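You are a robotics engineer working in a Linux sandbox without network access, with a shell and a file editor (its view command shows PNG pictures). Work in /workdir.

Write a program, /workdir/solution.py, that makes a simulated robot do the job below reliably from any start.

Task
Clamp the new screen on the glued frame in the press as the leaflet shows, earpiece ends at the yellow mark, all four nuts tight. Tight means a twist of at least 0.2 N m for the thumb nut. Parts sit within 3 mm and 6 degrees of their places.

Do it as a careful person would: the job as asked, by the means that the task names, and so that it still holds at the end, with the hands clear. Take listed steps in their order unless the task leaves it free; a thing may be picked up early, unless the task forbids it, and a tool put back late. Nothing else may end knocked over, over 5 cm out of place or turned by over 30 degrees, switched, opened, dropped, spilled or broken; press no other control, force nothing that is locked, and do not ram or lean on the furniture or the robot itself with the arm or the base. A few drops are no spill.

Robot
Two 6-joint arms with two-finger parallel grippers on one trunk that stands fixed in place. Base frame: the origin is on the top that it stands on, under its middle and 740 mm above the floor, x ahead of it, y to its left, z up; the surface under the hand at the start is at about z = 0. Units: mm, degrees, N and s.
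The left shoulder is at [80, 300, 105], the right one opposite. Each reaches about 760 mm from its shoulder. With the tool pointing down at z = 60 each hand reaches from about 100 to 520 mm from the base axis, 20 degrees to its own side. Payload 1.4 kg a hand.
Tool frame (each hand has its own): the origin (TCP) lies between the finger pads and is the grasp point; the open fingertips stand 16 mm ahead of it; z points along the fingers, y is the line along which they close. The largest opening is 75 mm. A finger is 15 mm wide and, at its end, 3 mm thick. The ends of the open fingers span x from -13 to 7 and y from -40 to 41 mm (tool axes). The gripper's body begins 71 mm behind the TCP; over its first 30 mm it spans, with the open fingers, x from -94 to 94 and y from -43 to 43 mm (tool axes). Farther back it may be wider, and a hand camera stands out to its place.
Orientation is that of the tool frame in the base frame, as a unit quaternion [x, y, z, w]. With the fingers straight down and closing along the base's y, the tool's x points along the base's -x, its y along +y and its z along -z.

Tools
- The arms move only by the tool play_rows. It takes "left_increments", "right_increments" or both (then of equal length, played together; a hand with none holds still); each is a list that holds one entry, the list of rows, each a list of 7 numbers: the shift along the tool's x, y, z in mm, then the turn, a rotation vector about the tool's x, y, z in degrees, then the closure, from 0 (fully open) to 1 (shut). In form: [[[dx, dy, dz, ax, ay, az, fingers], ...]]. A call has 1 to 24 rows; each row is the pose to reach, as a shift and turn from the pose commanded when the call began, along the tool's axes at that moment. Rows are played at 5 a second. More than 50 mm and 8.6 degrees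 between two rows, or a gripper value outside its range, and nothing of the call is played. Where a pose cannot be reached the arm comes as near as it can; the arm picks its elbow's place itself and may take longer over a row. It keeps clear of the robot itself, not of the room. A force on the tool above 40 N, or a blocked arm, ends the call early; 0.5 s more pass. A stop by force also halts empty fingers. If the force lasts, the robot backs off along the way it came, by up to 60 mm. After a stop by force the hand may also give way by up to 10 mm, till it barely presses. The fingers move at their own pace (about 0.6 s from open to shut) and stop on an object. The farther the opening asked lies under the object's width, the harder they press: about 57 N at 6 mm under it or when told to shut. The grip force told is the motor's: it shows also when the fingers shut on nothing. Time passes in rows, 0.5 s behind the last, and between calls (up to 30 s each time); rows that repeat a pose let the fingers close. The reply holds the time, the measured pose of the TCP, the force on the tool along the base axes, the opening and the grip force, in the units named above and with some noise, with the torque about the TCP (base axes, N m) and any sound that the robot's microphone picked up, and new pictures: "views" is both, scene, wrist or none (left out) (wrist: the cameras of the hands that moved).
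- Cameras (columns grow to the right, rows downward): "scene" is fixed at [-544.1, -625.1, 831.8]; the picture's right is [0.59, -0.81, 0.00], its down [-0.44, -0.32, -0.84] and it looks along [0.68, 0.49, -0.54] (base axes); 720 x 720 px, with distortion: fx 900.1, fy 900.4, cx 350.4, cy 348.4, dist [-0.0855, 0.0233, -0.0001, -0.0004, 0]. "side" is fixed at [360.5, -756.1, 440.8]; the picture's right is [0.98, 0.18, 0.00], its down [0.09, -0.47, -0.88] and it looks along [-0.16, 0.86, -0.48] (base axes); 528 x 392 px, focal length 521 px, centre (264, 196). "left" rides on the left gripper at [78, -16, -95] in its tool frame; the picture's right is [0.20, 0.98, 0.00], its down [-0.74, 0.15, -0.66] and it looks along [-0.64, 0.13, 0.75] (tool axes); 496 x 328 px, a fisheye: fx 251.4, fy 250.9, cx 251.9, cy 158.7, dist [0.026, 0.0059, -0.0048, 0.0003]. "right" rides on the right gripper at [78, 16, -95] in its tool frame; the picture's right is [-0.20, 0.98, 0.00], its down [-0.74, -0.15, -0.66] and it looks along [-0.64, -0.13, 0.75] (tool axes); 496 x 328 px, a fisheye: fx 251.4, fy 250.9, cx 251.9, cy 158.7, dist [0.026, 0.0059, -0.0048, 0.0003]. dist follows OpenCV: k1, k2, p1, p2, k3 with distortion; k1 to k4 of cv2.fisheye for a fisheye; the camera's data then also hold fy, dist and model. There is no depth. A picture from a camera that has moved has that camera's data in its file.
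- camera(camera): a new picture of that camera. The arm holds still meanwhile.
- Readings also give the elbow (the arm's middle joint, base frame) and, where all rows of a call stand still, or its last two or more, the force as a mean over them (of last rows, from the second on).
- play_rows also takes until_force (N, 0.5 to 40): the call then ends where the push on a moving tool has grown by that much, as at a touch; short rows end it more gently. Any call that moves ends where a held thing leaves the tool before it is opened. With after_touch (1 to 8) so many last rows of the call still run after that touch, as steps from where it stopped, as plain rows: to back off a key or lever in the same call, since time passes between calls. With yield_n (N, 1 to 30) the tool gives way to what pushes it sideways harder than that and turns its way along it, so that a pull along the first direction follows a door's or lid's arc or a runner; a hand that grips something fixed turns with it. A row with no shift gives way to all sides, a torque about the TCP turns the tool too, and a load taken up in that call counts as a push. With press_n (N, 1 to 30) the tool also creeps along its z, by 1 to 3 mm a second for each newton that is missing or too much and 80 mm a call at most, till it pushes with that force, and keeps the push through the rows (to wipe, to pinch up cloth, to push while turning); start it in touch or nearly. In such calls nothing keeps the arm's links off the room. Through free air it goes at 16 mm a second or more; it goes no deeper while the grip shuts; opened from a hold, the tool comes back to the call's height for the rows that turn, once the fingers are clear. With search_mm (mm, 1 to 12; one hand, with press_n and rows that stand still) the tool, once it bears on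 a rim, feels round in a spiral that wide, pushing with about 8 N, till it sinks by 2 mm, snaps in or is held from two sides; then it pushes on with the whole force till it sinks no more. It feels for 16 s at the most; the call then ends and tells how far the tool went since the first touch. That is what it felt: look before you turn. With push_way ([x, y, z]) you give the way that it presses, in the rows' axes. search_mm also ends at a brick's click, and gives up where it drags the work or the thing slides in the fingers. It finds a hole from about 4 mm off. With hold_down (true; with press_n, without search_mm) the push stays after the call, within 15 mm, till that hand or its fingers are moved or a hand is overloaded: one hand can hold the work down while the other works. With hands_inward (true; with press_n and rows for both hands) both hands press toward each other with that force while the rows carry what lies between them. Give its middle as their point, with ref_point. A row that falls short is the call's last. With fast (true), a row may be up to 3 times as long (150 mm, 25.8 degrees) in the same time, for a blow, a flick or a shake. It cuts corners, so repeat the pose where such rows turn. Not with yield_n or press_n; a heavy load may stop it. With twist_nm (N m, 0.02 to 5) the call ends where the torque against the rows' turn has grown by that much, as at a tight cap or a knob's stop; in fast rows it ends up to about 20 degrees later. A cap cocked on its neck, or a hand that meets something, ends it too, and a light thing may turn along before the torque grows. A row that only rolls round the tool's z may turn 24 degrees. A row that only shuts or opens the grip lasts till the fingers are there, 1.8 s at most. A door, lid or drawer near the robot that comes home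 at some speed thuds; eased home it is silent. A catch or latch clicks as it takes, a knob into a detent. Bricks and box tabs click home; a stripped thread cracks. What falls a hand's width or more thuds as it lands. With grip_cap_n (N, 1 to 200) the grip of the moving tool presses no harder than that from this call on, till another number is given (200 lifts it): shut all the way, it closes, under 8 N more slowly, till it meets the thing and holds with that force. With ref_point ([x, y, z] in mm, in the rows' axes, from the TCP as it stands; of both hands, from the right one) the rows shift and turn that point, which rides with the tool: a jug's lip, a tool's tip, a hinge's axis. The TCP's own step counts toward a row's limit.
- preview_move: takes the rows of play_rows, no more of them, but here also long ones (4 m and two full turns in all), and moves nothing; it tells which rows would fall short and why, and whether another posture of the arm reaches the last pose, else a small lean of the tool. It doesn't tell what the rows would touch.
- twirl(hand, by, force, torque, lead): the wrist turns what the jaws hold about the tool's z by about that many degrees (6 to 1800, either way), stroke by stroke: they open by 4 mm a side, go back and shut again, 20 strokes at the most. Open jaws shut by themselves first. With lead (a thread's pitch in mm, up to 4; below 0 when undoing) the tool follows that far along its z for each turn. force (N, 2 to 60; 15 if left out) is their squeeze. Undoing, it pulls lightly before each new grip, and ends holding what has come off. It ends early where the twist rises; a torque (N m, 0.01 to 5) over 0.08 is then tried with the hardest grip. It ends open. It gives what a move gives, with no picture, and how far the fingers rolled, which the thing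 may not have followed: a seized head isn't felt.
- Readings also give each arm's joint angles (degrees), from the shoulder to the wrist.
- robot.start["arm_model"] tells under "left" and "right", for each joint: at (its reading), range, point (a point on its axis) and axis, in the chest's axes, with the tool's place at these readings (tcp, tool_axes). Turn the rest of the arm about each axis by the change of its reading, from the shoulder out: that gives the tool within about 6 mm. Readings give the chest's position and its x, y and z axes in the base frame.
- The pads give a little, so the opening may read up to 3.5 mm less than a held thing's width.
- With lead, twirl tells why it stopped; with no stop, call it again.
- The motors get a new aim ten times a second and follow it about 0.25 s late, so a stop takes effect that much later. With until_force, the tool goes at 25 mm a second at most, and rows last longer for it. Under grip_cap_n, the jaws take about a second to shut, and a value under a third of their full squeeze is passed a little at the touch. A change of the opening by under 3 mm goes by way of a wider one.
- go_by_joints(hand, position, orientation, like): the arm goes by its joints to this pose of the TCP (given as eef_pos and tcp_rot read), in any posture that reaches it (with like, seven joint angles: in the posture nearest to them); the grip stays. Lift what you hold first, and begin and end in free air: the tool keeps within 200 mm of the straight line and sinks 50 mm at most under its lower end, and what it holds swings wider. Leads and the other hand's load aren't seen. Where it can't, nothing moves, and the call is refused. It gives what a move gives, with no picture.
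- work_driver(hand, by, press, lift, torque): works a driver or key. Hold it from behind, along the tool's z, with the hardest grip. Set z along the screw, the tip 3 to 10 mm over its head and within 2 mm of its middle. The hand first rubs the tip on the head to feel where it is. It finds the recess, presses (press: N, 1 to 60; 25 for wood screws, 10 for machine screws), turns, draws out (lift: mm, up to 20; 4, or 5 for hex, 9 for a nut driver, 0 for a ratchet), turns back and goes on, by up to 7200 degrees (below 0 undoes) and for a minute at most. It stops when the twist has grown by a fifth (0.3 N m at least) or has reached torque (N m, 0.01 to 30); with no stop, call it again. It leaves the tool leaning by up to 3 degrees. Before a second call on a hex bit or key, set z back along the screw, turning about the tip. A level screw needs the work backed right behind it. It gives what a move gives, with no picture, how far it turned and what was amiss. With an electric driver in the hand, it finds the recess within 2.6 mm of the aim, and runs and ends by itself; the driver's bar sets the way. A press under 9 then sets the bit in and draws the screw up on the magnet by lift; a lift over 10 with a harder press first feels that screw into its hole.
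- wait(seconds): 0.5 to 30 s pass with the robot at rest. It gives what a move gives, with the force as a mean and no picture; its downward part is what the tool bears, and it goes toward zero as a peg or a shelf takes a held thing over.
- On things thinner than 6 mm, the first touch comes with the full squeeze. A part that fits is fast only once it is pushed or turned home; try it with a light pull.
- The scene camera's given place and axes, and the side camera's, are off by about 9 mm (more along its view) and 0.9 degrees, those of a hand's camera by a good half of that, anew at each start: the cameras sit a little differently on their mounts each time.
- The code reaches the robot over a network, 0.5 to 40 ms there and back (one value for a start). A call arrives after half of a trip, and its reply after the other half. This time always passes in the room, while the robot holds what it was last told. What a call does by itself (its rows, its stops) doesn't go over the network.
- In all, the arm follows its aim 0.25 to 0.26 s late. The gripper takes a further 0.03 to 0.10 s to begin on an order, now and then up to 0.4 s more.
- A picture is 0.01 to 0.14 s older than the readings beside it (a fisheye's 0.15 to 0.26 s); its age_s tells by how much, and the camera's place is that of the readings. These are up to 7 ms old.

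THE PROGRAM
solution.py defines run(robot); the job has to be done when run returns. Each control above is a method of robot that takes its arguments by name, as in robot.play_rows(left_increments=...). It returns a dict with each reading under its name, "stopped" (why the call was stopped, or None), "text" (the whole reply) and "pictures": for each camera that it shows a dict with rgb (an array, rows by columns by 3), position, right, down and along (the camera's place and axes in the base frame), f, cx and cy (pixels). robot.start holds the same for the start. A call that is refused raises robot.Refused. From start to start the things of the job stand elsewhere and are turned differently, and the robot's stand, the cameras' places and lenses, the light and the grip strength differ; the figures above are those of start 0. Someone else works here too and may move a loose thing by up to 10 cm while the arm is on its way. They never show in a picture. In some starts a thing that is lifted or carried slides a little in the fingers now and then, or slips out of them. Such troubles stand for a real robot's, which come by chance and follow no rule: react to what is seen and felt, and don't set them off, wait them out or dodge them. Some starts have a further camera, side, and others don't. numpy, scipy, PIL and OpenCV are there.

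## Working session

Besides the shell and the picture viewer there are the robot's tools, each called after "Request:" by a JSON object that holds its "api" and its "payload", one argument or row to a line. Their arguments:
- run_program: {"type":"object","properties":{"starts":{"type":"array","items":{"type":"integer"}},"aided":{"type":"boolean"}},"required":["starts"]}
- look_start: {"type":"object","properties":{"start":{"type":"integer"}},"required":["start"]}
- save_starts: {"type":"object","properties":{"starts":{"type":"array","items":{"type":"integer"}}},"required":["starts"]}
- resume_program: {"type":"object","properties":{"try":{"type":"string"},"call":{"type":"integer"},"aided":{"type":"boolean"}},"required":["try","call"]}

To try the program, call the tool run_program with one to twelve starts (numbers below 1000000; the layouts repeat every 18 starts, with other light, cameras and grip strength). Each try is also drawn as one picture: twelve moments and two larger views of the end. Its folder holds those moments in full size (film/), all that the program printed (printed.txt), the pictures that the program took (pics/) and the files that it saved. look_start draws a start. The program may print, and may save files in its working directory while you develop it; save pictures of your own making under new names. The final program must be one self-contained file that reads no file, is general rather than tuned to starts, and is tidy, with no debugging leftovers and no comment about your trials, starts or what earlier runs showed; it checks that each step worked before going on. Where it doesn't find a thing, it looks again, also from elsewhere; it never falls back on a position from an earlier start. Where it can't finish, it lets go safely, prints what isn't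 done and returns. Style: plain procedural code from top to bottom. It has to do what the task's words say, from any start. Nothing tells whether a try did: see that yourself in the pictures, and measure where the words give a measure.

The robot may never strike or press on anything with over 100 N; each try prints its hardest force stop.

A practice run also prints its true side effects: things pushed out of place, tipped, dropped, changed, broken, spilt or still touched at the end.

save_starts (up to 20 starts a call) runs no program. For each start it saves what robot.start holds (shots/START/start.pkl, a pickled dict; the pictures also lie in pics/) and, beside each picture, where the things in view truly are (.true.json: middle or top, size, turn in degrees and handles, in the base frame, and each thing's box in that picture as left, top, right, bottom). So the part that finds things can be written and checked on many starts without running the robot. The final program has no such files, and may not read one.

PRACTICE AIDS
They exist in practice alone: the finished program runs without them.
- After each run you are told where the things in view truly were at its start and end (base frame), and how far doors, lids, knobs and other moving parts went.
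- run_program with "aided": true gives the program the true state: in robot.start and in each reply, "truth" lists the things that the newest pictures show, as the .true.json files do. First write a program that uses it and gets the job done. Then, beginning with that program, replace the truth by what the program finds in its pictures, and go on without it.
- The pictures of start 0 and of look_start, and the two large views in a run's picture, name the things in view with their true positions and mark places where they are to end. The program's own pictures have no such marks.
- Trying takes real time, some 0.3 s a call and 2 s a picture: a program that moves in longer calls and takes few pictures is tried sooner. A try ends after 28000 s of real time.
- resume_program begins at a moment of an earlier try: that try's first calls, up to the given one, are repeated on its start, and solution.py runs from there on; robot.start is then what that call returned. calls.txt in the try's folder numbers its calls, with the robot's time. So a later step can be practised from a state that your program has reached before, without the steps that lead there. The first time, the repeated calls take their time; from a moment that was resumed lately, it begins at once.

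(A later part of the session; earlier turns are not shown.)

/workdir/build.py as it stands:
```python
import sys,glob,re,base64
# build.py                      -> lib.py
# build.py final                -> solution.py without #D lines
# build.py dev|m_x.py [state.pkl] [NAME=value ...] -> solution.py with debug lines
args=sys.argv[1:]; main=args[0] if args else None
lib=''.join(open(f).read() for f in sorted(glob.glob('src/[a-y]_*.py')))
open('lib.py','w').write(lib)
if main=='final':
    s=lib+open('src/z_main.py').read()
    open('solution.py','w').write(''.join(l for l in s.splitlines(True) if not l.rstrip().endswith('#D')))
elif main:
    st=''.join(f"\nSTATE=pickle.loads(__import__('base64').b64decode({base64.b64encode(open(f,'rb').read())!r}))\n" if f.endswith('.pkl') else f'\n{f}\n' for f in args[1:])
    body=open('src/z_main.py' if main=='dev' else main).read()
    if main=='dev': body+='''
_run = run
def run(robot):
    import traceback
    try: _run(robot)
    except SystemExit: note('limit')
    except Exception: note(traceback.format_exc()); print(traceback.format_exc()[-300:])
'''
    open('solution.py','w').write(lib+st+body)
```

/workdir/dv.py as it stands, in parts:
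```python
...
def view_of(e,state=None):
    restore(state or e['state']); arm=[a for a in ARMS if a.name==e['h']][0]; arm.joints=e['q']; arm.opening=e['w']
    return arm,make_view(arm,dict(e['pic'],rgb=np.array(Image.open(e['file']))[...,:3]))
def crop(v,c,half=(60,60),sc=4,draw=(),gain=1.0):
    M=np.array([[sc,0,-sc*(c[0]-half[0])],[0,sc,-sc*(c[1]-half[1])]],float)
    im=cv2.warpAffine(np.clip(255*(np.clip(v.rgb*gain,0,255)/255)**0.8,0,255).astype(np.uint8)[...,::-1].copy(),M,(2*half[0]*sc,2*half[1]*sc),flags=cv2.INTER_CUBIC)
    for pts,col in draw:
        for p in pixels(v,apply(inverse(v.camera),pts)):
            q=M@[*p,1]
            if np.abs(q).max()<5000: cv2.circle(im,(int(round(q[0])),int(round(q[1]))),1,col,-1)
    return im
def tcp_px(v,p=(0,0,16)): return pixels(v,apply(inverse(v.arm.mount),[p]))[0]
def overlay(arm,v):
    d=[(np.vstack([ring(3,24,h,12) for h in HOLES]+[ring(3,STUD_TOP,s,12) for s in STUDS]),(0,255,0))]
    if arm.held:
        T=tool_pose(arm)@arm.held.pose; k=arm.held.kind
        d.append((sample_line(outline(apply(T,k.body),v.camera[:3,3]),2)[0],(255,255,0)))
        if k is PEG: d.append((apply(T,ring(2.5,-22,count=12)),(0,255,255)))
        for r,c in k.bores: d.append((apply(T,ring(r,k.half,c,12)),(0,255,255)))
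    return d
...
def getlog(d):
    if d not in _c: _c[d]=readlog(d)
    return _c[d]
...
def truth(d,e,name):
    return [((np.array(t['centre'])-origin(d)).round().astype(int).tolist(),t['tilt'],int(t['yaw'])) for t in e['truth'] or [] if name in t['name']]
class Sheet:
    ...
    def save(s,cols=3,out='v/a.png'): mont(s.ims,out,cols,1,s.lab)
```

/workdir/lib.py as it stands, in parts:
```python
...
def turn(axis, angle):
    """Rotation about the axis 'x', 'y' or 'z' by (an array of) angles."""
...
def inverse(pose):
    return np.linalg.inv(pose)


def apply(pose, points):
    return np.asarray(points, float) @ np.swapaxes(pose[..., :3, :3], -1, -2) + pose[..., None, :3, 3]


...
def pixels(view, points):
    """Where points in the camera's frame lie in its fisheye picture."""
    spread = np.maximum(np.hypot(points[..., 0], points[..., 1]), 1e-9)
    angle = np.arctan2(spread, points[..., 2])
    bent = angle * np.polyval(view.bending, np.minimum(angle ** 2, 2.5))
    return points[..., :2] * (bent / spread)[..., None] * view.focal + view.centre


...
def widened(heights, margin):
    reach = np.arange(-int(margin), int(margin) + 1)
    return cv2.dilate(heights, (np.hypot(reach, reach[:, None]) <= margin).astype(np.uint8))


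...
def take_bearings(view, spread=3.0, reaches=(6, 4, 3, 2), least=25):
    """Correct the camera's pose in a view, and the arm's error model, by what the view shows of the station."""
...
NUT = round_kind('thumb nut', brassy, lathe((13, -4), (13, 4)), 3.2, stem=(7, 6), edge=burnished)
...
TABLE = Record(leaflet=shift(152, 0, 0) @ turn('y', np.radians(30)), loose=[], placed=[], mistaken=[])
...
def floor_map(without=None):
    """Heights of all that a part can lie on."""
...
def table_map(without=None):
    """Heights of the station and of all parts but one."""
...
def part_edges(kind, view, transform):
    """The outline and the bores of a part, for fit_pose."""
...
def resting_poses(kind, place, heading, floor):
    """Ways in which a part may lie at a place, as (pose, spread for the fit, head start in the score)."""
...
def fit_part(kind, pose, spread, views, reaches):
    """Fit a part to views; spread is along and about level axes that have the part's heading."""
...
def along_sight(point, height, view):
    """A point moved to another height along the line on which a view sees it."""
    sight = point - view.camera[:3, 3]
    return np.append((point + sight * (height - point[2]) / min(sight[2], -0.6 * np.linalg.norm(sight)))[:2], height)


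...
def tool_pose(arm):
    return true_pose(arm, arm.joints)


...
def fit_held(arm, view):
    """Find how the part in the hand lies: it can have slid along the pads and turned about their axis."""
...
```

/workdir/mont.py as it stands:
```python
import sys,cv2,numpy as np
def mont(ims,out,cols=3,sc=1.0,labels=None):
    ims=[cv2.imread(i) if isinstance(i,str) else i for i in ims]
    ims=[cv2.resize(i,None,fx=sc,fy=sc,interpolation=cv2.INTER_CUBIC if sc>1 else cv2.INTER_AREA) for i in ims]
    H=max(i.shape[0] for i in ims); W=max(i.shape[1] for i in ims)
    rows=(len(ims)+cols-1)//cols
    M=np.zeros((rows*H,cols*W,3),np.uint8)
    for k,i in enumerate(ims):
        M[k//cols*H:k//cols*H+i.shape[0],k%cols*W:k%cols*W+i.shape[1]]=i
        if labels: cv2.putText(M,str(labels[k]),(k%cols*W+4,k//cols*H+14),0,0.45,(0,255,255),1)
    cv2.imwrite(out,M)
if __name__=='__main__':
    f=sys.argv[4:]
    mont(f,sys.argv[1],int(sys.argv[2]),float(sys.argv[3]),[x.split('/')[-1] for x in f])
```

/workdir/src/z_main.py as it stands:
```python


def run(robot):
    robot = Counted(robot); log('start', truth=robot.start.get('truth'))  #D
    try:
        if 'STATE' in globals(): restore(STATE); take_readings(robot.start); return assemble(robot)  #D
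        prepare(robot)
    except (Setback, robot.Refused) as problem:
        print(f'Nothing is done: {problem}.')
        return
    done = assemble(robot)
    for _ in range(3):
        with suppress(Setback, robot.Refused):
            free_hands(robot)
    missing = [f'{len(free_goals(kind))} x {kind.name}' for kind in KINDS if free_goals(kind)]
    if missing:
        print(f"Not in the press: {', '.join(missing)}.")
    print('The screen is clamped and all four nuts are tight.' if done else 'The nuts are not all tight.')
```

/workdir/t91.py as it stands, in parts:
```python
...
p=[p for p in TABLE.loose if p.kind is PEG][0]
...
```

```bash
cd /workdir && cat dv.py t113.py t55.py; grep -n "def peg_tip" -A32 src/d_parts.py
```

```text
from lib import *
import lib,glob,re,os
from mont import mont
from PIL import Image
KN={k.name:k for k in KINDS}
def readlog(d):
    L=[]
    with open(f'runs/{d}/log.pkl','rb') as f:
        while True:
            try: L.append(pickle.load(f))
            except Exception: break
    files=[f for f in sorted(glob.glob(f'runs/{d}/pics/*.png'),key=lambda f:int(os.path.basename(f).split('_')[0])) if re.search('_(left|right).png',f) and not os.path.basename(f).startswith('000_')]
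    P=[]
    for i,e in enumerate(L):
        if e['tag']=='pic': e['truth']=L[i-1].get('truth'); e['t']=L[i-1].get('t'); e['i']=i; P.append(e)
    if len(files)>len(P): files=files[-len(P):] if P and not np.array_equal(np.array(Image.open(files[0]))[100,100:140,:3],P[0]['sig']) else files
    for e,f in zip(P,files): e['file']=f; e['call']=int(os.path.basename(f).split('_')[0])
    return L,P
def view_of(e,state=None):
    restore(state or e['state']); arm=[a for a in ARMS if a.name==e['h']][0]; arm.joints=e['q']; arm.opening=e['w']
    return arm,make_view(arm,dict(e['pic'],rgb=np.array(Image.open(e['file']))[...,:3]))
def crop(v,c,half=(60,60),sc=4,draw=(),gain=1.0):
    M=np.array([[sc,0,-sc*(c[0]-half[0])],[0,sc,-sc*(c[1]-half[1])]],float)
    im=cv2.warpAffine(np.clip(255*(np.clip(v.rgb*gain,0,255)/255)**0.8,0,255).astype(np.uint8)[...,::-1].copy(),M,(2*half[0]*sc,2*half[1]*sc),flags=cv2.INTER_CUBIC)
    for pts,col in draw:
        for p in pixels(v,apply(inverse(v.camera),pts)):
            q=M@[*p,1]
            if np.abs(q).max()<5000: cv2.circle(im,(int(round(q[0])),int(round(q[1]))),1,col,-1)
    return im
def tcp_px(v,p=(0,0,16)): return pixels(v,apply(inverse(v.arm.mount),[p]))[0]
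def overlay(arm,v):
    d=[(np.vstack([ring(3,24,h,12) for h in HOLES]+[ring(3,STUD_TOP,s,12) for s in STUDS]),(0,255,0))]
    if arm.held:
        T=tool_pose(arm)@arm.held.pose; k=arm.held.kind
        d.append((sample_line(outline(apply(T,k.body),v.camera[:3,3]),2)[0],(255,255,0)))
        if k is PEG: d.append((apply(T,ring(2.5,-22,count=12)),(0,255,255)))
        for r,c in k.bores: d.append((apply(T,ring(r,k.half,c,12)),(0,255,255)))
    return d
def sheet(P,idx,half=(55,55),sc=3,cols=4,out='v/a.png',over=True,at=(0,0,16)):
    ims=[]
    for i in idx:
        arm,v=view_of(P[i]); ims.append(crop(v,tcp_px(v,at),half,sc,overlay(arm,v) if over else ()))
    mont(ims,out,cols,1,[f"{i} t{P[i]['t']:.0f}" for i in idx])
_c={}
def getlog(d):
    if d not in _c: _c[d]=readlog(d)
    return _c[d]
def pic_after(d,t,n=0):
    return [e for e in getlog(d)[1] if e['t']>t][n]
def origin(d):
    tr=getlog(d)[0][0]['truth']; pad=[t for t in tr if t['name']=='bed pad'][0]['centre']; return np.array([pad[0]-90,pad[1]-205,0])
def truth(d,e,name):
    return [((np.array(t['centre'])-origin(d)).round().astype(int).tolist(),t['tilt'],int(t['yaw'])) for t in e['truth'] or [] if name in t['name']]
class Sheet:
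    def __init__(s): s.ims=[]; s.lab=[]
    def add(s,d,t,p=None,n=0,half=(40,40),sc=4,name=None,over=False):
        e=pic_after(d,t,n); arm,v=view_of(e)
        c=tcp_px(v) if p is None else pixels(v,apply(inverse(v.camera),[p]))[0]
        s.ims.append(crop(v,c,half,sc,overlay(arm,v) if over else [(np.array([p],float),(0,255,0))] if p is not None else [])); s.lab.append(f"{d} t{e['t']:.0f}")
        if name: print(d,e['t'],truth(d,e,name))
        return arm,v
    def save(s,cols=3,out='v/a.png'): mont(s.ims,out,cols,1,s.lab)
from t55 import *
import lib,time
lib.note=print
for d,c in (('030_start14',188),('030_start68',195),('030_start32',190),('030_start50',204)):
    st(d,c); part=[p for p in TABLE.loose if p.kind is PEG][0]; lib.TRACE=1
    picks = [cheapest(plan_direct(bar, [arm], obstacle_maps(bar)) for bar in TABLE.loose if bar.kind is BAR) for arm in ARMS]
    for pick in picks:
        print(pick and (pick.arm.name,pick.cost,pick.grasp[:3,3],tl(pick.grasp)))
        if pick:
            t=time.time(); p=plan_shove(part,[pick.arm],inverse(pick.grasp)); print(p and (p.way,p.cost,p.start[:3,3]),time.time()-t)
from dv import *
def tl(G): return round(np.degrees(np.arctan2(G[0,2]*np.sign(G[1,1]) if abs(G[1,1])>.5 else -G[1,2]*np.sign(G[0,1]),-G[2,2])))
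def why(p,arms=ARMS,top=4,direct=True):
    maps=obstacle_maps(p); print('part',p.kind.name,p.pose[:3,3],'axis',p.pose[:3,2],'feet',[foot_of(a)[:2,3].round() for a in ARMS])
    for arm in arms:
        res=[]; pts=gripper_points(min(75,p.kind.width+20),arm); rem=ramp(np.linalg.norm(pts-[0,0,10],axis=1),15,90)
        for poses,G,price,sq in grasps(p):
            if direct and not sq: continue
            T=poses@G; room=np.minimum(joint_room(joints_for(arm,T)),joint_room(joints_for(arm,shift(20*UP)@T))+1); c=pose_costs(arm,T,min(75,p.kind.width+20),maps,20)
            k=np.argmin(np.where(np.isfinite(c),c,1000-room)); t=T[k]
            if room[k]<-0.4: continue
            pl=apply(t,pts); gap=pl[:,2]-height_at(maps[0],pl)-3*rem; j=gap.argmin()
            s=best_seat(arm,p.kind,inverse(squared(p.kind,inverse(G))),maps)[0]
            res.append((min(c[k],50-min(gap[j],0))+min(s,60)+price,arm.name,'Gtilt',tl(G),'tilt',round(np.degrees(np.arccos(-t[2,2]))),'room',round(room[k],1),'gap',round(gap[j],1),pts[j].round(),'pick',round(c[k],1),'seat',round(s,1),'elbow',elbow_room(arm,joints_for(arm,t[None]),min(75,p.kind.width+20)).round()))
        res.sort(key=lambda r:r[0])
        for r in res[:top]: print('  ',*r[1:])
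def st(d,c):
    restore(pickle.load(open(f'runs/{d}/state_{c}.pkl','rb')))
if __name__=='__main__':
    for d,c in (('015_start9',58),('015_start9',225),('015_start17',183)):
        st(d,c); p=min([p for p in TABLE.loose if p.kind is PEG],key=lambda p:abs(p.pose[2,2])); why(p)
259:def peg_tip(peg, views):
260-    """How far the tip of a peg in the press is from where it should be; None where the views show no peg there."""
261-    for view in views:
262-        view.heights = table_map(peg)
263-    foot = peg.pose @ shift(-PEG.half * UP)
264-    guesses = [foot] + [foot @ twist([0, 0, 4, *lean]) for lean in ring(0.25, 0, count=6)]
265-    fits = [fit_part(PEG, guess @ shift(PEG.half * UP), [1, 1, 1.5, 0.08, 0.08, 0.01], views, (5, 3, 2, 2)) for guess in guesses]
266-    fit = max(fits, key=lambda fit: fit.score + 0.1 * (fit is fits[0]))
267-    tip = apply(fit.pose, [PEG.half * UP])[0] - apply(peg.pose, [PEG.half * UP])[0]
268-    note('  peg', peg.pose[:2, 3], tip, fit.score, fit.sighted, fit.colour, fits[0].score, np.degrees(np.arccos(fit.pose[2, 2])))  #D
269-    if fit.sighted < 20:
270-        return np.zeros(3)
271-    return tip if fit.score > 0.4 and fit.colour > 0.4 else None
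272-
273-
274-def top_view(views, cues, lift, floor, grid):
275-    """How strongly each colour shows, over all views, at a given height above each cell of a grid."""
276-    points = np.dstack([grid, height_at(floor, grid) + lift]).astype(np.float32)
277-    totals, weights = {cue: np.zeros(grid.shape[:2], np.float32) for cue in cues}, 1e-3
278-    for view in views:
279-        local = points @ view.camera[:3, :3] - view.camera[:3, 3] @ view.camera[:3, :3]
280-        spots = pixels(view, local).astype(np.float32)
281-        mask = view.free.copy()
282-        blank_out(view, mask, apply(inverse(view.camera) @ TABLE.leaflet, LEAFLET), 2)
283-        weight = cv2.remap(mask.astype(np.float32), spots, None, cv2.INTER_NEAREST) * ramp(-np.linalg.norm(local, axis=2), -600, -200) ** 2
284-        for cue in cues:
285-            totals[cue] += weight * cv2.remap(cue(view.rgb).astype(np.float32), spots, None, cv2.INTER_LINEAR)
286-        weights = weights + weight
287-    return {cue: (total / weights).astype(np.float32) for cue, total in totals.items()}
288-
289-
290-def likely_places(kind, colours, grid, cell):
291-    """Places and headings where the top view looks like this kind of part, the best first."""
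```

```bash
cd /workdir && cat > t114.py <<'E'
from dv import *
d='032_start42'
L,P=getlog(d); S=Sheet()
idx=[i for i,e in enumerate(P) if 1045<e['t']<1100 or 1213<e['t']<1330]
print([(i,round(P[i]['t'])) for i in idx])
for i in idx[:12]:
    e=P[i]; arm,v=view_of(e); S.ims.append(crop(v,tcp_px(v),(60,60),3,overlay(arm,v))); S.lab.append(f"t{e['t']:.0f}")
    print(round(e['t']),truth(d,e,'nut'),truth(d,e,'spacer'))
S.save(4)
E
python build.py && python t114.py
```

```text
[(135, 1069), (136, 1080), (137, 1084), (138, 1090), (162, 1229), (163, 1242), (164, 1247), (165, 1253)]
1069 [] [([-52, 38, 65], 0, -42), ([-51, -38, 65], 0, -3), ([52, 39, 65], 0, -89), ([52, -38, 65], 0, -83)]
1080 [] [([-52, 38, 65], 0, -42), ([-51, -38, 65], 0, -3), ([52, 39, 65], 0, -89), ([52, -38, 65], 0, -83)]
1084 [] [([-52, 38, 65], 0, -42), ([-51, -38, 65], 0, -3), ([52, 39, 65], 0, -89), ([52, -38, 65], 0, -83)]
1090 [] [([-52, 38, 65], 0, -42), ([-51, -38, 65], 0, -3), ([52, 39, 65], 0, -89), ([52, -38, 65], 0, -83)]
1229 [] [([-52, 38, 65], 0, -42), ([-51, -38, 65], 0, -3), ([52, 39, 65], 0, -89), ([52, -38, 65], 0, -83)]
1242 [] [([-52, 38, 65], 0, -42), ([-51, -38, 65], 0, -3), ([52, 39, 65], 0, -89), ([52, -38, 65], 0, -83)]
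1247 [] [([-52, 38, 65], 0, -42), ([-51, -38, 65], 0, -3), ([52, 39, 65], 0, -89), ([52, -38, 65], 0, -83)]
1253 [] [([-52, 38, 65], 0, -42), ([-51, -38, 65], 0, -3), ([52, 39, 65], 0, -89), ([52, -38, 65], 0, -83)]
```

View /workdir/v/a.png

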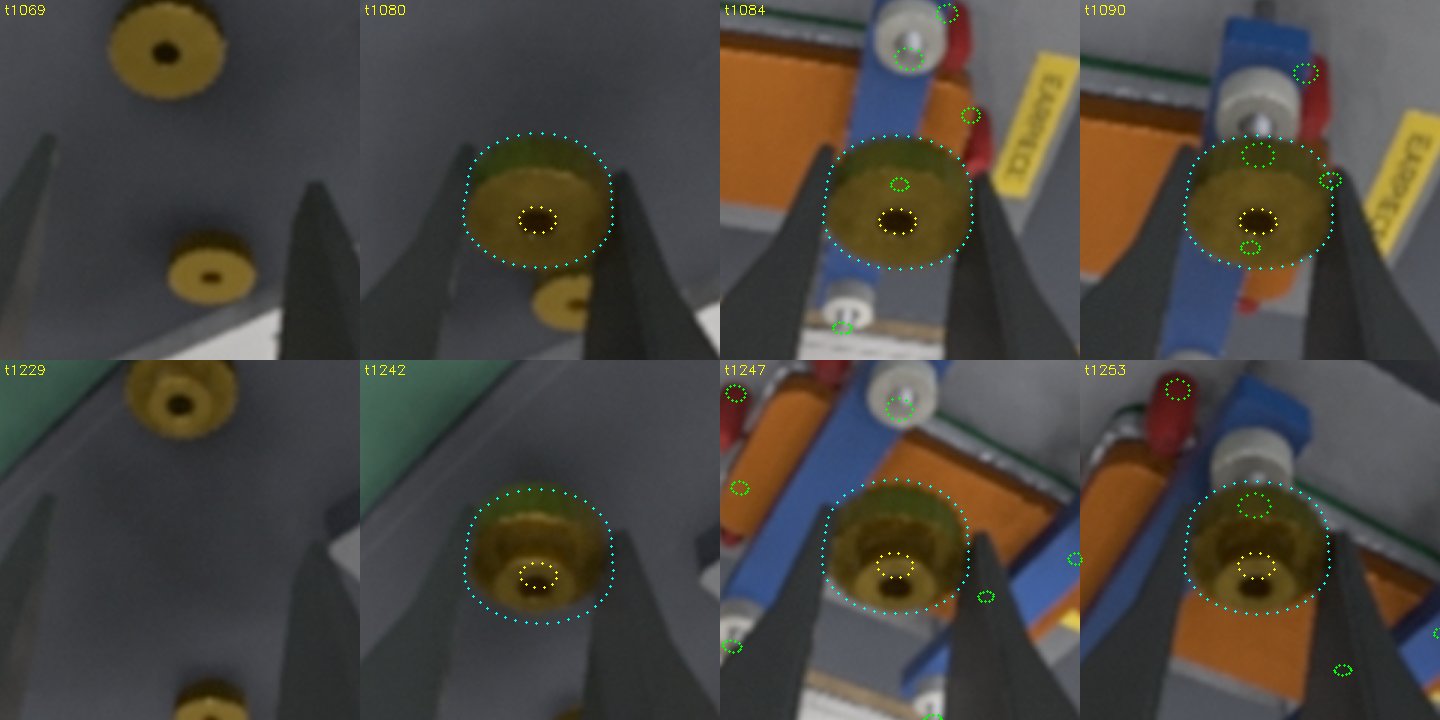

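```bash
cd /workdir && sed -n 1,258p src/d_parts.py | grep -n "NUT\|nut" ; grep -n "NUT" src/*.py | grep -v "^src/[fg]_" | cut -c1-220
```

```text
42:NUT = round_kind('thumb nut', brassy, lathe((13, -4), (13, 4)), 3.2, stem=(7, 6), edge=burnished)
43:KINDS = [PEG, PAD, FRAME, SCREEN, PLATE, BAR, SPACER, NUT]   # in the order of the leaflet
50:NUT.goals = [shift(x, y, 80) for x, y in STUDS]
95:def nut_edges(eye, step):
96:    """The outline of a nut's wheel and stem, and the near rim and bore of the face in view, which tell the way it leans."""
119:    if kind is NUT:
120:        edges = nut_edges(eye, step)
171:    levels = set(heights[np.linalg.norm(under, axis=1) < (12 if kind is NUT else 7)].tolist()) if kind.round else {heights.max()}
174:    leans = [90] if kind is not NUT else [11, 45, 90] if at_step else [45, 90]
176:    for level, (angle, lean) in product(levels if kind.round else [], toppled + [(0, 180)] * (kind is NUT)):
180:    if kind not in (PEG, NUT) and at_step:
222:        if kind is NUT:   # at a wrong height it looks too large or too small, or seems to be sunk in the mat
src/d_parts.py:42:NUT = round_kind('thumb nut', brassy, lathe((13, -4), (13, 4)), 3.2, stem=(7, 6), edge=burnished)
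src/d_parts.py:43:KINDS = [PEG, PAD, FRAME, SCREEN, PLATE, BAR, SPACER, NUT]   # in the order of the leaflet
src/d_parts.py:50:NUT.goals = [shift(x, y, 80) for x, y in STUDS]
src/d_parts.py:119:    if kind is NUT:
src/d_parts.py:171:    levels = set(heights[np.linalg.norm(under, axis=1) < (12 if kind is NUT else 7)].tolist()) if kind.round else {heights.max()}
src/d_parts.py:174:    leans = [90] if kind is not NUT else [11, 45, 90] if at_step else [45, 90]
src/d_parts.py:176:    for level, (angle, lean) in product(levels if kind.round else [], toppled + [(0, 180)] * (kind is NUT)):
src/d_parts.py:180:    if kind not in (PEG, NUT) and at_step:
src/d_parts.py:222:        if kind is NUT:   # at a wrong height it looks too large or too small, or seems to be sunk in the mat
src/e_planning.py:92:TIP_HEIGHT = {PEG: 4.0, PAD: 1.0, FRAME: 0.5, SCREEN: -1.0, NUT: -1.0}   # of the fingertips over a part's underside, if not 2 mm
src/e_planning.py:93:ENTRY = {PEG: 10, PAD: 24, FRAME: 18, SCREEN: 13, PLATE: 9, BAR: 26, SPACER: 16, NUT: 7}   # way from first touch to seat
src/e_planning.py:94:HELD_BIAS = {PEG: 0.8, FRAME: -0.35, SCREEN: 0.3, PLATE: 1.2, SPACER: 0.5, NUT: 0.65}   # nearer to the camera than it looks
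src/e_planning.py:152:    if kind is NUT and pose[2, 2] < -0.5:   # it lies on its back, and is to be turned over by way of its rim
src/e_planning.py:176:    if kind is NUT:   # it has to be turned clockwise from there
src/e_planning.py:216:    if kind in (PEG, NUT):
src/e_planning.py:239:    for lean in (0, -15, 15, -30, 30, -42, 42) if kind is SPACER else (0, -10, 10) if kind is NUT else (0,):
```

```bash
cd /workdir && sed -n 60,258p src/d_parts.py
```

```text
def enter_part(heights, part):
    """Enter a part in a map; a long one in slices, since it may lean."""
    kind = part.kind
    if kind.round or part.pose[2, 2] > 0.999:
        raise_map(heights, solid(part))
    else:
        for x in np.linspace(-1, 1, 4) * kind.width * 3 / 8:
            for y in np.linspace(-1, 1, 8) * kind.length * 7 / 16:
                raise_map(heights, apply(part.pose, slab(kind.width / 8, kind.length / 16, -kind.half, kind.half, (x, y))))


def floor_map(without=None):
    """Heights of all that a part can lie on."""
    heights = np.zeros(MAP_SIZE, np.float32)
    for body in [MAT, PRESS, RACK, oblong(125, 4, RAIL_TOP, (0, 170)), oblong(125, 4, RAIL_TOP, (0, 240))]:
        raise_map(heights, body)
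    for part in TABLE.placed:
        if part is not without:
            enter_part(heights, part)
    return heights


def table_map(without=None):
    """Heights of the station and of all parts but one."""
    heights = floor_map(without)
    for stud in STUDS:
        raise_map(heights, ring(3, STUD_TOP, stud))
    for part in TABLE.loose:
        if part is not without:
            enter_part(heights, part)
    return heights


def nut_edges(eye, step):
    """The outline of a nut's wheel and stem, and the near rim and bore of the face in view, which tell the way it leans."""
    def bare(points, radius, bottom, top):
        x, y, z = np.moveaxis(points[:, None] + unit(eye - points)[:, None] * np.arange(-26, 27)[:, None], -1, 0)
        return ~np.any((np.hypot(x, y) < radius + 1) & (z > bottom - 1) & (z < top + 1), 1)

    edges, way = [], unit(eye)
    pieces = (12.8 - 0.4 * ramp(abs(way[2]), 0.8, 1), -4, 4), (7, -10, -4)   # from straight above its ridges hardly show
    for (radius, bottom, top), other in (pieces, pieces[::-1]):
        points, directions = sample_line(outline(lathe((radius, bottom), (radius, top)), eye), 1.5 * step)
        edges.append((points, directions, gleaming, bare(points, *other)))
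    if step < 1.4 and abs(way[2]) > max(0.25, 0.4 * step):
        points, directions = sample_line(ring(12.8, 4 * np.sign(way[2])), 1.5 * step)
        edges.append((points, directions, any_change, points[:, :2] @ way[:2] > 4 * step))
        for radius, height in [(3.2, 4)] if way[2] > 0 else [(3.2, -10), (7, -10)]:
            points, directions = sample_line(ring(radius, height), max(0.7, step))
            edges.append((points, directions, any_change, np.ones(len(points), bool)))
    return [(points[shown], directions[shown], cue) for points, directions, cue, shown in edges if shown.any()]


def part_edges(kind, view, transform):
    """The outline and the bores of a part, for fit_pose."""
    eye = inverse(transform)[:3, 3]
    step = np.linalg.norm(eye) / view.focal[0]
    if kind is NUT:
        edges = nut_edges(eye, step)
    else:
        edges, face = [(*sample_line(outline(kind.body, eye), step * (1.5 if kind.round else 3)), kind.edge)], np.sign(eye[2])
        if abs(eye[2]) > 0.3 * np.linalg.norm(eye) and step < 0.87:
            edges += [(*sample_line(ring(radius, face * kind.half, centre)[::int(face)], 1.0), dark) for radius, centre in kind.bores]
    return [(points, directions, cue, ~hidden(view, apply(view.camera @ transform, points))) for points, directions, cue in edges]


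def mean_colour(cue, points, view):
    """How strongly the points that a view shows have a colour: the sum and their number."""
    spots = pixels(view, apply(inverse(view.camera), points))
    column, row = np.round(spots[in_mask(view.free, spots) & ~hidden(view, points)]).astype(int).T
    return cue(view.rgb[row, column]).sum(), len(row)


def colour_match(kind, pose, views):
    """How well the colours in the views fit a part at this pose, from about 0 to 1."""
    def mean(cue, points_for):
        total, count = np.sum([mean_colour(cue, apply(pose, points_for(view)), view) for view in views], 0)
        return total / max(count, 6)

    def drawn_in(view):
        points, _ = sample_line(outline(kind.body, (inverse(pose) @ view.camera)[:3, 3]), 2)
        return points * (1 - 2.5 / np.abs(kind.body).max(0))

    def stem(view):
        return ring(0.7, -16, count=6 * int((inverse(pose) @ view.camera)[2, 3] < -16))

    if kind is PEG:   # its stem is not red, which tells the way it points when it lies
        return mean(crimson, drawn_in) - mean(crimson, stem)
    if kind is SPACER:
        return max((mean(white, drawn_in) + mean(pale, drawn_in)) / 2, 0.6 * mean(white, lambda view: kind.marks[0][1]))
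    if kind.symmetric:
        return mean(kind.edge, drawn_in)
    return sum(weight * mean(cue, lambda view: points) for cue, points, weight in kind.marks)


def views_of(point, views, most):
    """The nearest views that show this point."""
    seen = []
    for view in views:
        local = apply(inverse(view.camera), point + np.vstack([np.eye(3), -np.eye(3)]) * 6)
        seen.append((np.linalg.norm(local[0]) / (in_mask(view.free, pixels(view, local)).mean() + 1e-6), len(seen)))
    return [views[k] for distance, k in sorted(seen)[:most] if distance < min(600, 1.7 * min(seen)[0])]


def resting_poses(kind, place, heading, floor):
    """Ways in which a part may lie at a place, as (pose, spread for the fit, head start in the score)."""
    under = patch(kind.width / 2, kind.length / 2, 0)
    under = apply(turn('z', heading), under[np.linalg.norm(under, axis=1) < (kind.width / 2 + 4 if kind.round else 999)])
    heights = height_at(floor, under[:, :2] + place)
    levels = set(heights[np.linalg.norm(under, axis=1) < (12 if kind is NUT else 7)].tolist()) if kind.round else {heights.max()}
    ways = [(shift(*place, level + kind.foot) @ turn('z', heading), [8, 8, 1.2, 0.01, 0.01, 0.15], 0.08) for level in levels]
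    at_step = np.ptp(heights) > 3
    leans = [90] if kind is not NUT else [11, 45, 90] if at_step else [45, 90]
    toppled = list(product(range(0, 180 if kind is SPACER else 360, 45), leans))
    for level, (angle, lean) in product(levels if kind.round else [], toppled + [(0, 180)] * (kind is NUT)):
        attitude = turn('z', np.radians(angle)) @ turn('y', np.radians(lean))
        pose = shift(*place, level - apply(attitude, kind.solid)[:, 2].min()) @ attitude
        ways.append((pose, [8, 8, 1.2, 0.01, 0.03 if kind is PEG else 0.015, 0.5], 0))
    if kind not in (PEG, NUT) and at_step:
        # Over a step it may lean: the lowest plane that clears the floor under it, for a few middles of weight.
        angle, rise = (a.ravel() for a in np.meshgrid(np.arange(48) * np.pi / 24, np.tan(np.radians(np.arange(2, 46, 2)))))
        slopes = np.stack([np.cos(angle), np.sin(angle)], 1) * rise[:, None]
        lifts = (heights - slopes @ under[:, :2].T).max(1)
        for k in {np.argmin(lifts + slopes @ middle[:2]) for middle in ring(4, 0, count=4)}:
            lean = turn('z', angle[k]) @ turn('y', -np.arctan(rise[k])) @ turn('z', heading - angle[k])
            if rise[k] > 0.05:
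                ways.append((shift(*place, lifts[k] + kind.foot) @ lean,
                             [5, 5, 2, 0.2, 0.2, 0.1] if kind.round else [8, 8, 2, 0.03, 0.08, 0.15], 0.02))
    if not kind.symmetric:
        ways += [(pose @ turn('z', np.pi), spread, bonus) for pose, spread, bonus in ways]
    return ways


def fit_part(kind, pose, spread, views, reaches):
    """Fit a part to views; spread is along and about level axes that have the part's heading."""
    frame = shift(pose[:3, 3]) @ turn('z', heading_of(pose))
    lean = inverse(frame) @ pose

    def edges(view, transform):
        return [(apply(lean, points), directions @ lean[:3, :3].T, cue, clear)
                for points, directions, cue, clear in part_edges(kind, view, transform @ lean)]

    fit = fit_pose(frame, spread, views, lambda view, poses: inverse(view.camera) @ poses, edges, reaches,
                   0.8 if len(views) > 1 else 0.05)
    fit.kind, fit.pose = kind, fit.pose @ lean
    fit.colour = colour_match(kind, fit.pose, views)
    return fit


def along_sight(point, height, view):
    """A point moved to another height along the line on which a view sees it."""
    sight = point - view.camera[:3, 3]
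    return np.append((point + sight * (height - point[2]) / min(sight[2], -0.6 * np.linalg.norm(sight)))[:2], height)


def best_fit(kind, point, heading, views, floor, reaches=(7, 5, 3, 2)):
    """The part as it lies where its middle seems to be at this point, or None."""
    def attempt(pose, spread, bonus):
        fit = fit_part(kind, pose, spread, views, reaches)
        fit.merit, fit.spread = fit.score + 0.3 * fit.colour + bonus, spread
        if kind is NUT:   # at a wrong height it looks too large or too small, or seems to be sunk in the mat
            sunk = fit.pose[2, 3] < height_at(floor, ring(3, 0, fit.pose[:2, 3])).min() + 7
            fit.merit -= 0.4 * fit.bias ** 2 + 0.3 * sunk
        if abs(fit.pose[2, 2]) > 0.997 and abs(fit.pose[2, 3] - pose[2, 3]) < 3:
            fit.pose = shift(along_sight(fit.pose[:3, 3], pose[2, 3], views[0])) @ turn('z', heading_of(fit.pose))
        return fit

    views = views_of(point, views, 3)
    if not views:
        return None
    ways = resting_poses(kind, point[:2], heading, floor)
    for pose, _, _ in ways if kind.round else []:
        pose[:3, 3] = along_sight(point, pose[2, 3], views[0])
    fit = max((attempt(*way) for way in ways), key=lambda fit: fit.merit)
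    if kind is PEG and abs(fit.pose[2, 2]) < 0.5:   # it may lie the other way round
        ends = [attempt(fit.pose @ shift(0, 0, slip) @ turn('y', np.pi), fit.spread, 0) for slip in (-6, 0, 6)]
        fit = max([fit] + ends, key=lambda fit: fit.merit)
    return fit


def convincing(fit, floor, least):
    """Whether a fit matches both outline and colour."""
    if fit and fit.kind is SPACER:   # it may lie in the shade, and the white rails and rack can look much like it
        raised_ground = height_at(floor, ring(8, 0, fit.pose[:2, 3])).max() > MAT_TOP
        return fit.score > (0.62 if raised_ground else least) and fit.score + fit.colour > 2 * least
    return fit and min(fit.score, fit.colour + 0.05) > least


def close_fit(part, views):
    """A loose part as close looks show it; where the first fit is poor, a second one starts from it."""
    fit = best_fit(part.kind, part.pose[:3, 3], heading_of(part.pose), views, floor_map(), (14, 9, 6, 4, 3, 2))
    if fit and fit.score < 0.7:
        again = best_fit(part.kind, fit.pose[:3, 3], heading_of(fit.pose), views, floor_map(), (14, 9, 6, 4, 3, 2))
        fit = again if again and again.merit > fit.merit else fit
    return fit
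```

```bash
cd /workdir && grep -n "def fit_pose" -A62 src/b_vision.py; grep -n "def brassy\|def burnished" -A6 src/*.py; grep -A3 "^thumb nut" runs/032_start42/notes.txt | grep "thumb nut\|close fit" | cut -c1-150
```

```text
168:def fit_pose(guess, spread, views, to_camera, edges, reaches, slack=0.05, whole=False):
169-    """Move a pose until a model's edges lie on those in the pictures.
170-
171-    spread says how far off the guess may be along and about its own axes, slack by how many pixels each picture.
172-    to_camera(view, poses) gives the transforms from the model to the camera; edges(view, transform) lists the model's
173-    edges as (points, directions, cue, which are not hidden). With whole, edges count also where the fingers show.
174-    The result holds the pose and how many of the points in sight match.
175-    """
176-    pose = guess
177-    nudge = np.array([1e-3] * 3 + [1e-5] * 3)
178-    nudges = twist(np.vstack([0 * nudge, np.diag(nudge)]))
179-    # Unknowns: the step of the pose, how far outward all edges seem to lie, and the shift of each picture.
180-    firmness = np.diag(np.concatenate([spread, [0.25], [slack] * 2 * len(views)]) ** -2.0)
181-    step = np.zeros(len(firmness))
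182-    for reach in reaches:
183-        slopes, gaps, sighted = [np.zeros((0, len(step)))], [np.zeros(0)], 0
184-        for view, column in zip(views, range(7, len(step), 2)):
185-            transforms, moved = to_camera(view, pose @ nudges), step[column:column + 2]
186-            mask = view.whole if whole else view.free
187-            for points, directions, cue, clear in edges(view, transforms[0]):
188-                spots = pixels(view, apply(transforms, points))
189-                normals = unit(pixels(view, apply(transforms[0], points + 0.2 * directions)) - spots[0])[:, ::-1] * [-1, 1]
190-                shown = in_mask(mask, spots[0]) & clear
191-                if not shown.any():
192-                    continue
193-                spots, normals = spots[:, shown] + moved, normals[shown]
194-                gap, strength = find_edges(view, spots[0], normals, reach, cue)
195-                found = (strength > 4) & in_mask(mask, spots[0] + gap[:, None] * normals)
196-                slope = np.zeros((len(gap), len(step)))
197-                slope[:, :6] = ((spots[1:] - spots[0]) * normals).sum(2).T / nudge
198-                slope[:, 6], slope[:, column:column + 2] = 1, normals
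199-                slopes.append(slope[found])
200-                gaps.append((gap + normals @ moved)[found])
201-                sighted += len(gap)
202-        slope, gap = np.vstack(slopes), np.concatenate(gaps)
203-        drift, step[:6] = np.append(step_between(guess, pose), 0 * step[6:]), 0
204-        for _ in range(6):
205-            weight = 2 / (1 + ((slope @ step - gap) / max(reach / 5, 0.5)) ** 2) / max(1, reach / 3) ** 2
206-            step = np.linalg.solve(slope.T * weight @ slope + firmness, slope.T * weight @ gap - firmness @ drift)
207-        pose = pose @ twist(step[:6])
208-    misses = slope @ step - gap
209-    matched = int(np.sum(np.abs(misses) < 0.9))
210-    return Record(pose=pose, sighted=sighted, matched=matched, share=matched / max(sighted, 12), bias=step[6],
211-                  score=np.exp(-2 * misses ** 2).sum() / max(sighted, 12), certainty=(slope.T * weight @ slope)[:6, :6])
212-
213-
214-# ---------------------------------------------------------------- colours
215-
216-def ramp(value, low, high):
217-    return np.clip((value - low) / (high - low), 0, 1)
218-
219-
220-def bright(rgb):
221-    return rgb.mean(-1) / 30
222-
223-
224-def dark(rgb):
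225-    return -bright(rgb)
226-
227-
228-def any_change(profiles):
229-    """A cue that falls in the middle of each profile, so that any edge near there counts."""
230-    return 0 * profiles[..., 0] - np.clip(np.arange(profiles.shape[1]) - profiles.shape[1] // 2, -3, 3)
src/b_vision.py:260:def brassy(rgb):
src/b_vision.py-261-    red, green, blue, strength = shares(rgb)
src/b_vision.py-262-    matt = ramp(1 - blue / (green + 0.02), 0.33, 0.55) * ramp(green, 0.55, 0.68) * ramp(red, 0.6, 0.75)
src/b_vision.py-263-    lit = ramp(green - blue, 0.1, 0.25) * ramp(green, 0.88, 0.94) * ramp(red, 0.8, 0.9) * ramp(strength, 130, 170)
src/b_vision.py-264-    return np.maximum(matt * ramp(strength, 15, 30), lit)
src/b_vision.py-265-
src/b_vision.py-266-
src/b_vision.py:267:def burnished(rgb):
src/b_vision.py-268-    """Brass also where it mirrors something green."""
src/b_vision.py-269-    _, green, blue, strength = shares(rgb)
src/b_vision.py-270-    return np.maximum(brassy(rgb), ramp(1 - blue / (green + 0.02), 0.33, 0.55) * ramp(green, 0.55, 0.68) * ramp(strength, 15, 30))
src/b_vision.py-271-
src/b_vision.py-272-
src/b_vision.py-273-def gleaming(rgb):
thumb nut left [-114.13  -59.42   18.  ] 1.0 True 0.48
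  close fit [0. 0. 0.] ((0.0), (0.0), (1.0))
thumb nut left [ -95.28 -137.72   18.  ] 1.0 True 0.75
  close fit [ 0.09 -0.78  0.  ] ((0.87), (0.97), (1.0))
thumb nut left [-272.01 -240.69   10.  ] 1.0 True 0.93
  close fit [-2.05 -0.99  0.  ] ((0.89), (1.0), (1.0))
thumb nut left [-123.98  -95.55   18.  ] 1.0 True 0.62
  close fit [-1.11  2.64  0.  ] ((0.64), (0.99), (1.0))
thumb nut left [-197.95    1.07   10.  ] 1.0 True 0.51
  close fit [0.78 1.06 0.  ] ((0.73), (1.0), (1.0))
thumb nut left [-198.49    2.35   10.  ] 1.0 True 0.94
  close fit [-0.02 -0.75  0.  ] ((0.74), (1.0), (1.0))
thumb nut left [-197.38    3.26   10.  ] 1.0 True 1.41
  close fit [2.04 2.96 0.  ] ((0.65), (0.9), (1.0))
thumb nut left [-209.01   -2.42   10.  ] 1.0 True 1.6
  close fit [-8.72  3.86  0.  ] ((0.71), (0.98), (1.0))
thumb nut left [-197.22  -10.45   10.  ] 1.0 True 1.6
  close fit [-3.99 -1.6   0.  ] ((0.38), (0.73), (1.0))
thumb nut left [-199.49  -11.33   10.  ] 1.0 True 1.6
  close fit [-1.63 -0.49  0.  ] ((0.37), (0.74), (1.0))
thumb nut right [-121.15 -292.96   18.  ] 1.0 True 1.76
  close fit [0.09 0.17 0.  ] ((0.77), (0.82), (1.0))
thumb nut left [ -27.35 -180.82   18.  ] 1.0 True 2.21
thumb nut left [-24.1  593.82  12.31] 0.71 True 6.3
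  close fit [1.42 4.54 0.5 ] ((0.37), (0.6), (0.71))
thumb nut left [-199.03  -12.1    10.  ] 1.0 True 2.03
  close fit [-6.74 -3.19  0.  ] ((0.71), (0.95), (1.0))
thumb nut left [-202.26   80.3    10.  ] 1.0 True 2.03
  close fit [2.4  2.16 0.  ] ((0.71), (0.97), (1.0))
thumb nut left [-202.11   78.5    10.  ] 1.0 True 3.69
  close fit [0.84 0.69 0.  ] ((0.7), (1.0), (1.0))
thumb nut left [-203.62   78.29   10.  ] 1.0 True 4.28
  close fit [-2.   -3.24  0.  ] ((0.71), (0.83), (1.0))
thumb nut right [-200.82  -79.67   10.  ] 1.0 True 5.53
thumb nut right [-179.23  -59.67   10.  ] 1.0 True 5.57
  close fit [-2.75 -0.9  -3.27] ((0.71), (0.98), (1.0))
thumb nut left [59.22 17.01 34.  ] 1.0 True 11.58
  close fit [2.85 4.45 0.  ] ((0.71), (0.95), (1.0))
thumb nut left [100.29  28.98  18.  ] 1.0 True 6.72
  close fit [-0.07 -0.45  0.  ] ((0.88), (0.92), (1.0))
```

```bash
cd /workdir && cat > t115.py <<'E'
from dv import *
import lib,sys
d='032_start42'
L,P=getlog(d)
e=P[162]; arm,v=view_of(e)
part=min([p for p in TABLE.loose if p.kind is NUT],key=lambda p:np.linalg.norm(p.pose[:2,3]-[-124,-96]))
v.heights = widened(table_map(), 1.5); take_bearings(v); v.heights=widened(table_map(part),1.5)
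floor=floor_map(); point=part.pose[:3,3]
ways = resting_poses(NUT, point[:2], 0, floor); S=Sheet()
for pose,spread,bonus in ways:
    pose[:3, 3] = along_sight(point, pose[2, 3], v)
    if abs(pose[2,2])>.99:
        fit=fit_part(NUT,pose,spread,[v],(14,9,6,4,3,2))
        print(pose[:3,3],pose[2,2],fit.pose[:3,3],fit.score,fit.colour,fit.bias,fit.sighted,bonus)
        pts=np.vstack([apply(fit.pose,p) for p,_,_,c in part_edges(NUT,v,inverse(v.camera)@fit.pose)])
        S.ims.append(crop(v,pixels(v,apply(inverse(v.camera),[point]))[0],(40,40),5,[(pts,(0,255,0))])); S.lab.append(str(pose[2,2]))
# held
for i in (136,137,163,164,165):
    e=P[i]; arm,v=view_of(e); v.heights = widened(table_map(), 1.5)
    lib.note=lambda *a: print(*[np.round(x,2) if not isinstance(x,str) else x for x in a])
    p0=arm.held.pose.copy(); print(i)
    fit_held(arm,v)
    arm.held.pose=p0@turn('y',np.pi); fit_held(arm,v)
    pts=np.vstack([apply(tool_pose(arm)@arm.held.pose,p) for p,_,_,c in part_edges(NUT,v,inverse(arm.mount)@arm.held.pose)])
    S.ims.append(crop(v,tcp_px(v),(40,40),5,[(pts,(0,255,0))])); S.lab.append(str(i))
S.save(4)
E
python t115.py
```

```text
[-123.98  -95.55   18.  ] 1.0 [-124.32  -93.85   16.1 ] 0.6365255852576822 0.9918133417765299 -0.48420879144982637 150 0.08
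[-121.47  -98.59   12.  ] -1.0 [-122.16  -96.3    10.88] 0.6739554953173696 0.9992300669352213 0.07705661289269713 205 0
136
  held 124 148 0.72 [-0.2   0.05 -0.25 -0.18 -0.08  0.03] slid 0.72 [-0.01  0.02 -0.49 -0.18 -0.26  0.01] 
  held 118 198 0.49 [-0.32  0.16  0.09 -0.12 -0.13  0.02] slid 0.49 [-0.67  0.22  0.52 -0.12 -0.56  0.02] 
137
  held 135 146 0.76 [-0.01  0.13  0.09 -0.21  0.44  0.03] slid 0.76 [-0.3   0.18  0.44 -0.23  0.83  0.03] 
  held 119 198 0.48 [-0.47  0.36  0.93 -0.07  0.31  0.01] slid 0.51 [-1.46  0.49  2.26 -0.08 -0.16 -0.  ] 
163
  held 121 142 0.63 [ 0.21 -0.65  2.38  0.04 -0.5  -0.02] slid 0.72 [-2.86  0.01  6.4  -0.03 -1.21  0.  ] 
  held 121 196 0.47 [-0.35 -0.55  2.67  0.11  0.37 -0.03] slid 0.71 [-3.92  0.25  8.05 -0.02 -1.32  0.  ] SLID
164
  held 104 137 0.56 [-1.   -0.22  1.19  0.1  -0.37 -0.02] slid 0.64 [-2.78 -0.15  2.82  0.02  4.12 -0.  ] 
  held 137 190 0.55 [-2.09 -0.11  2.69  0.11 -0.12 -0.02] slid 0.76 [-4.54  0.39  6.14  0.07 -1.8  -0.  ] SLID
165
  held 106 139 0.57 [-0.56 -0.22  0.74  0.   -0.18  0.  ] slid 0.6 [-1.57 -0.27  0.96 -0.03  5.28  0.01] 
  held 148 187 0.57 [-1.57  0.06  2.42  0.    0.08  0.  ] slid 0.71 [-3.34  0.33  4.76  0.01 -0.98 -0.  ] 
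```

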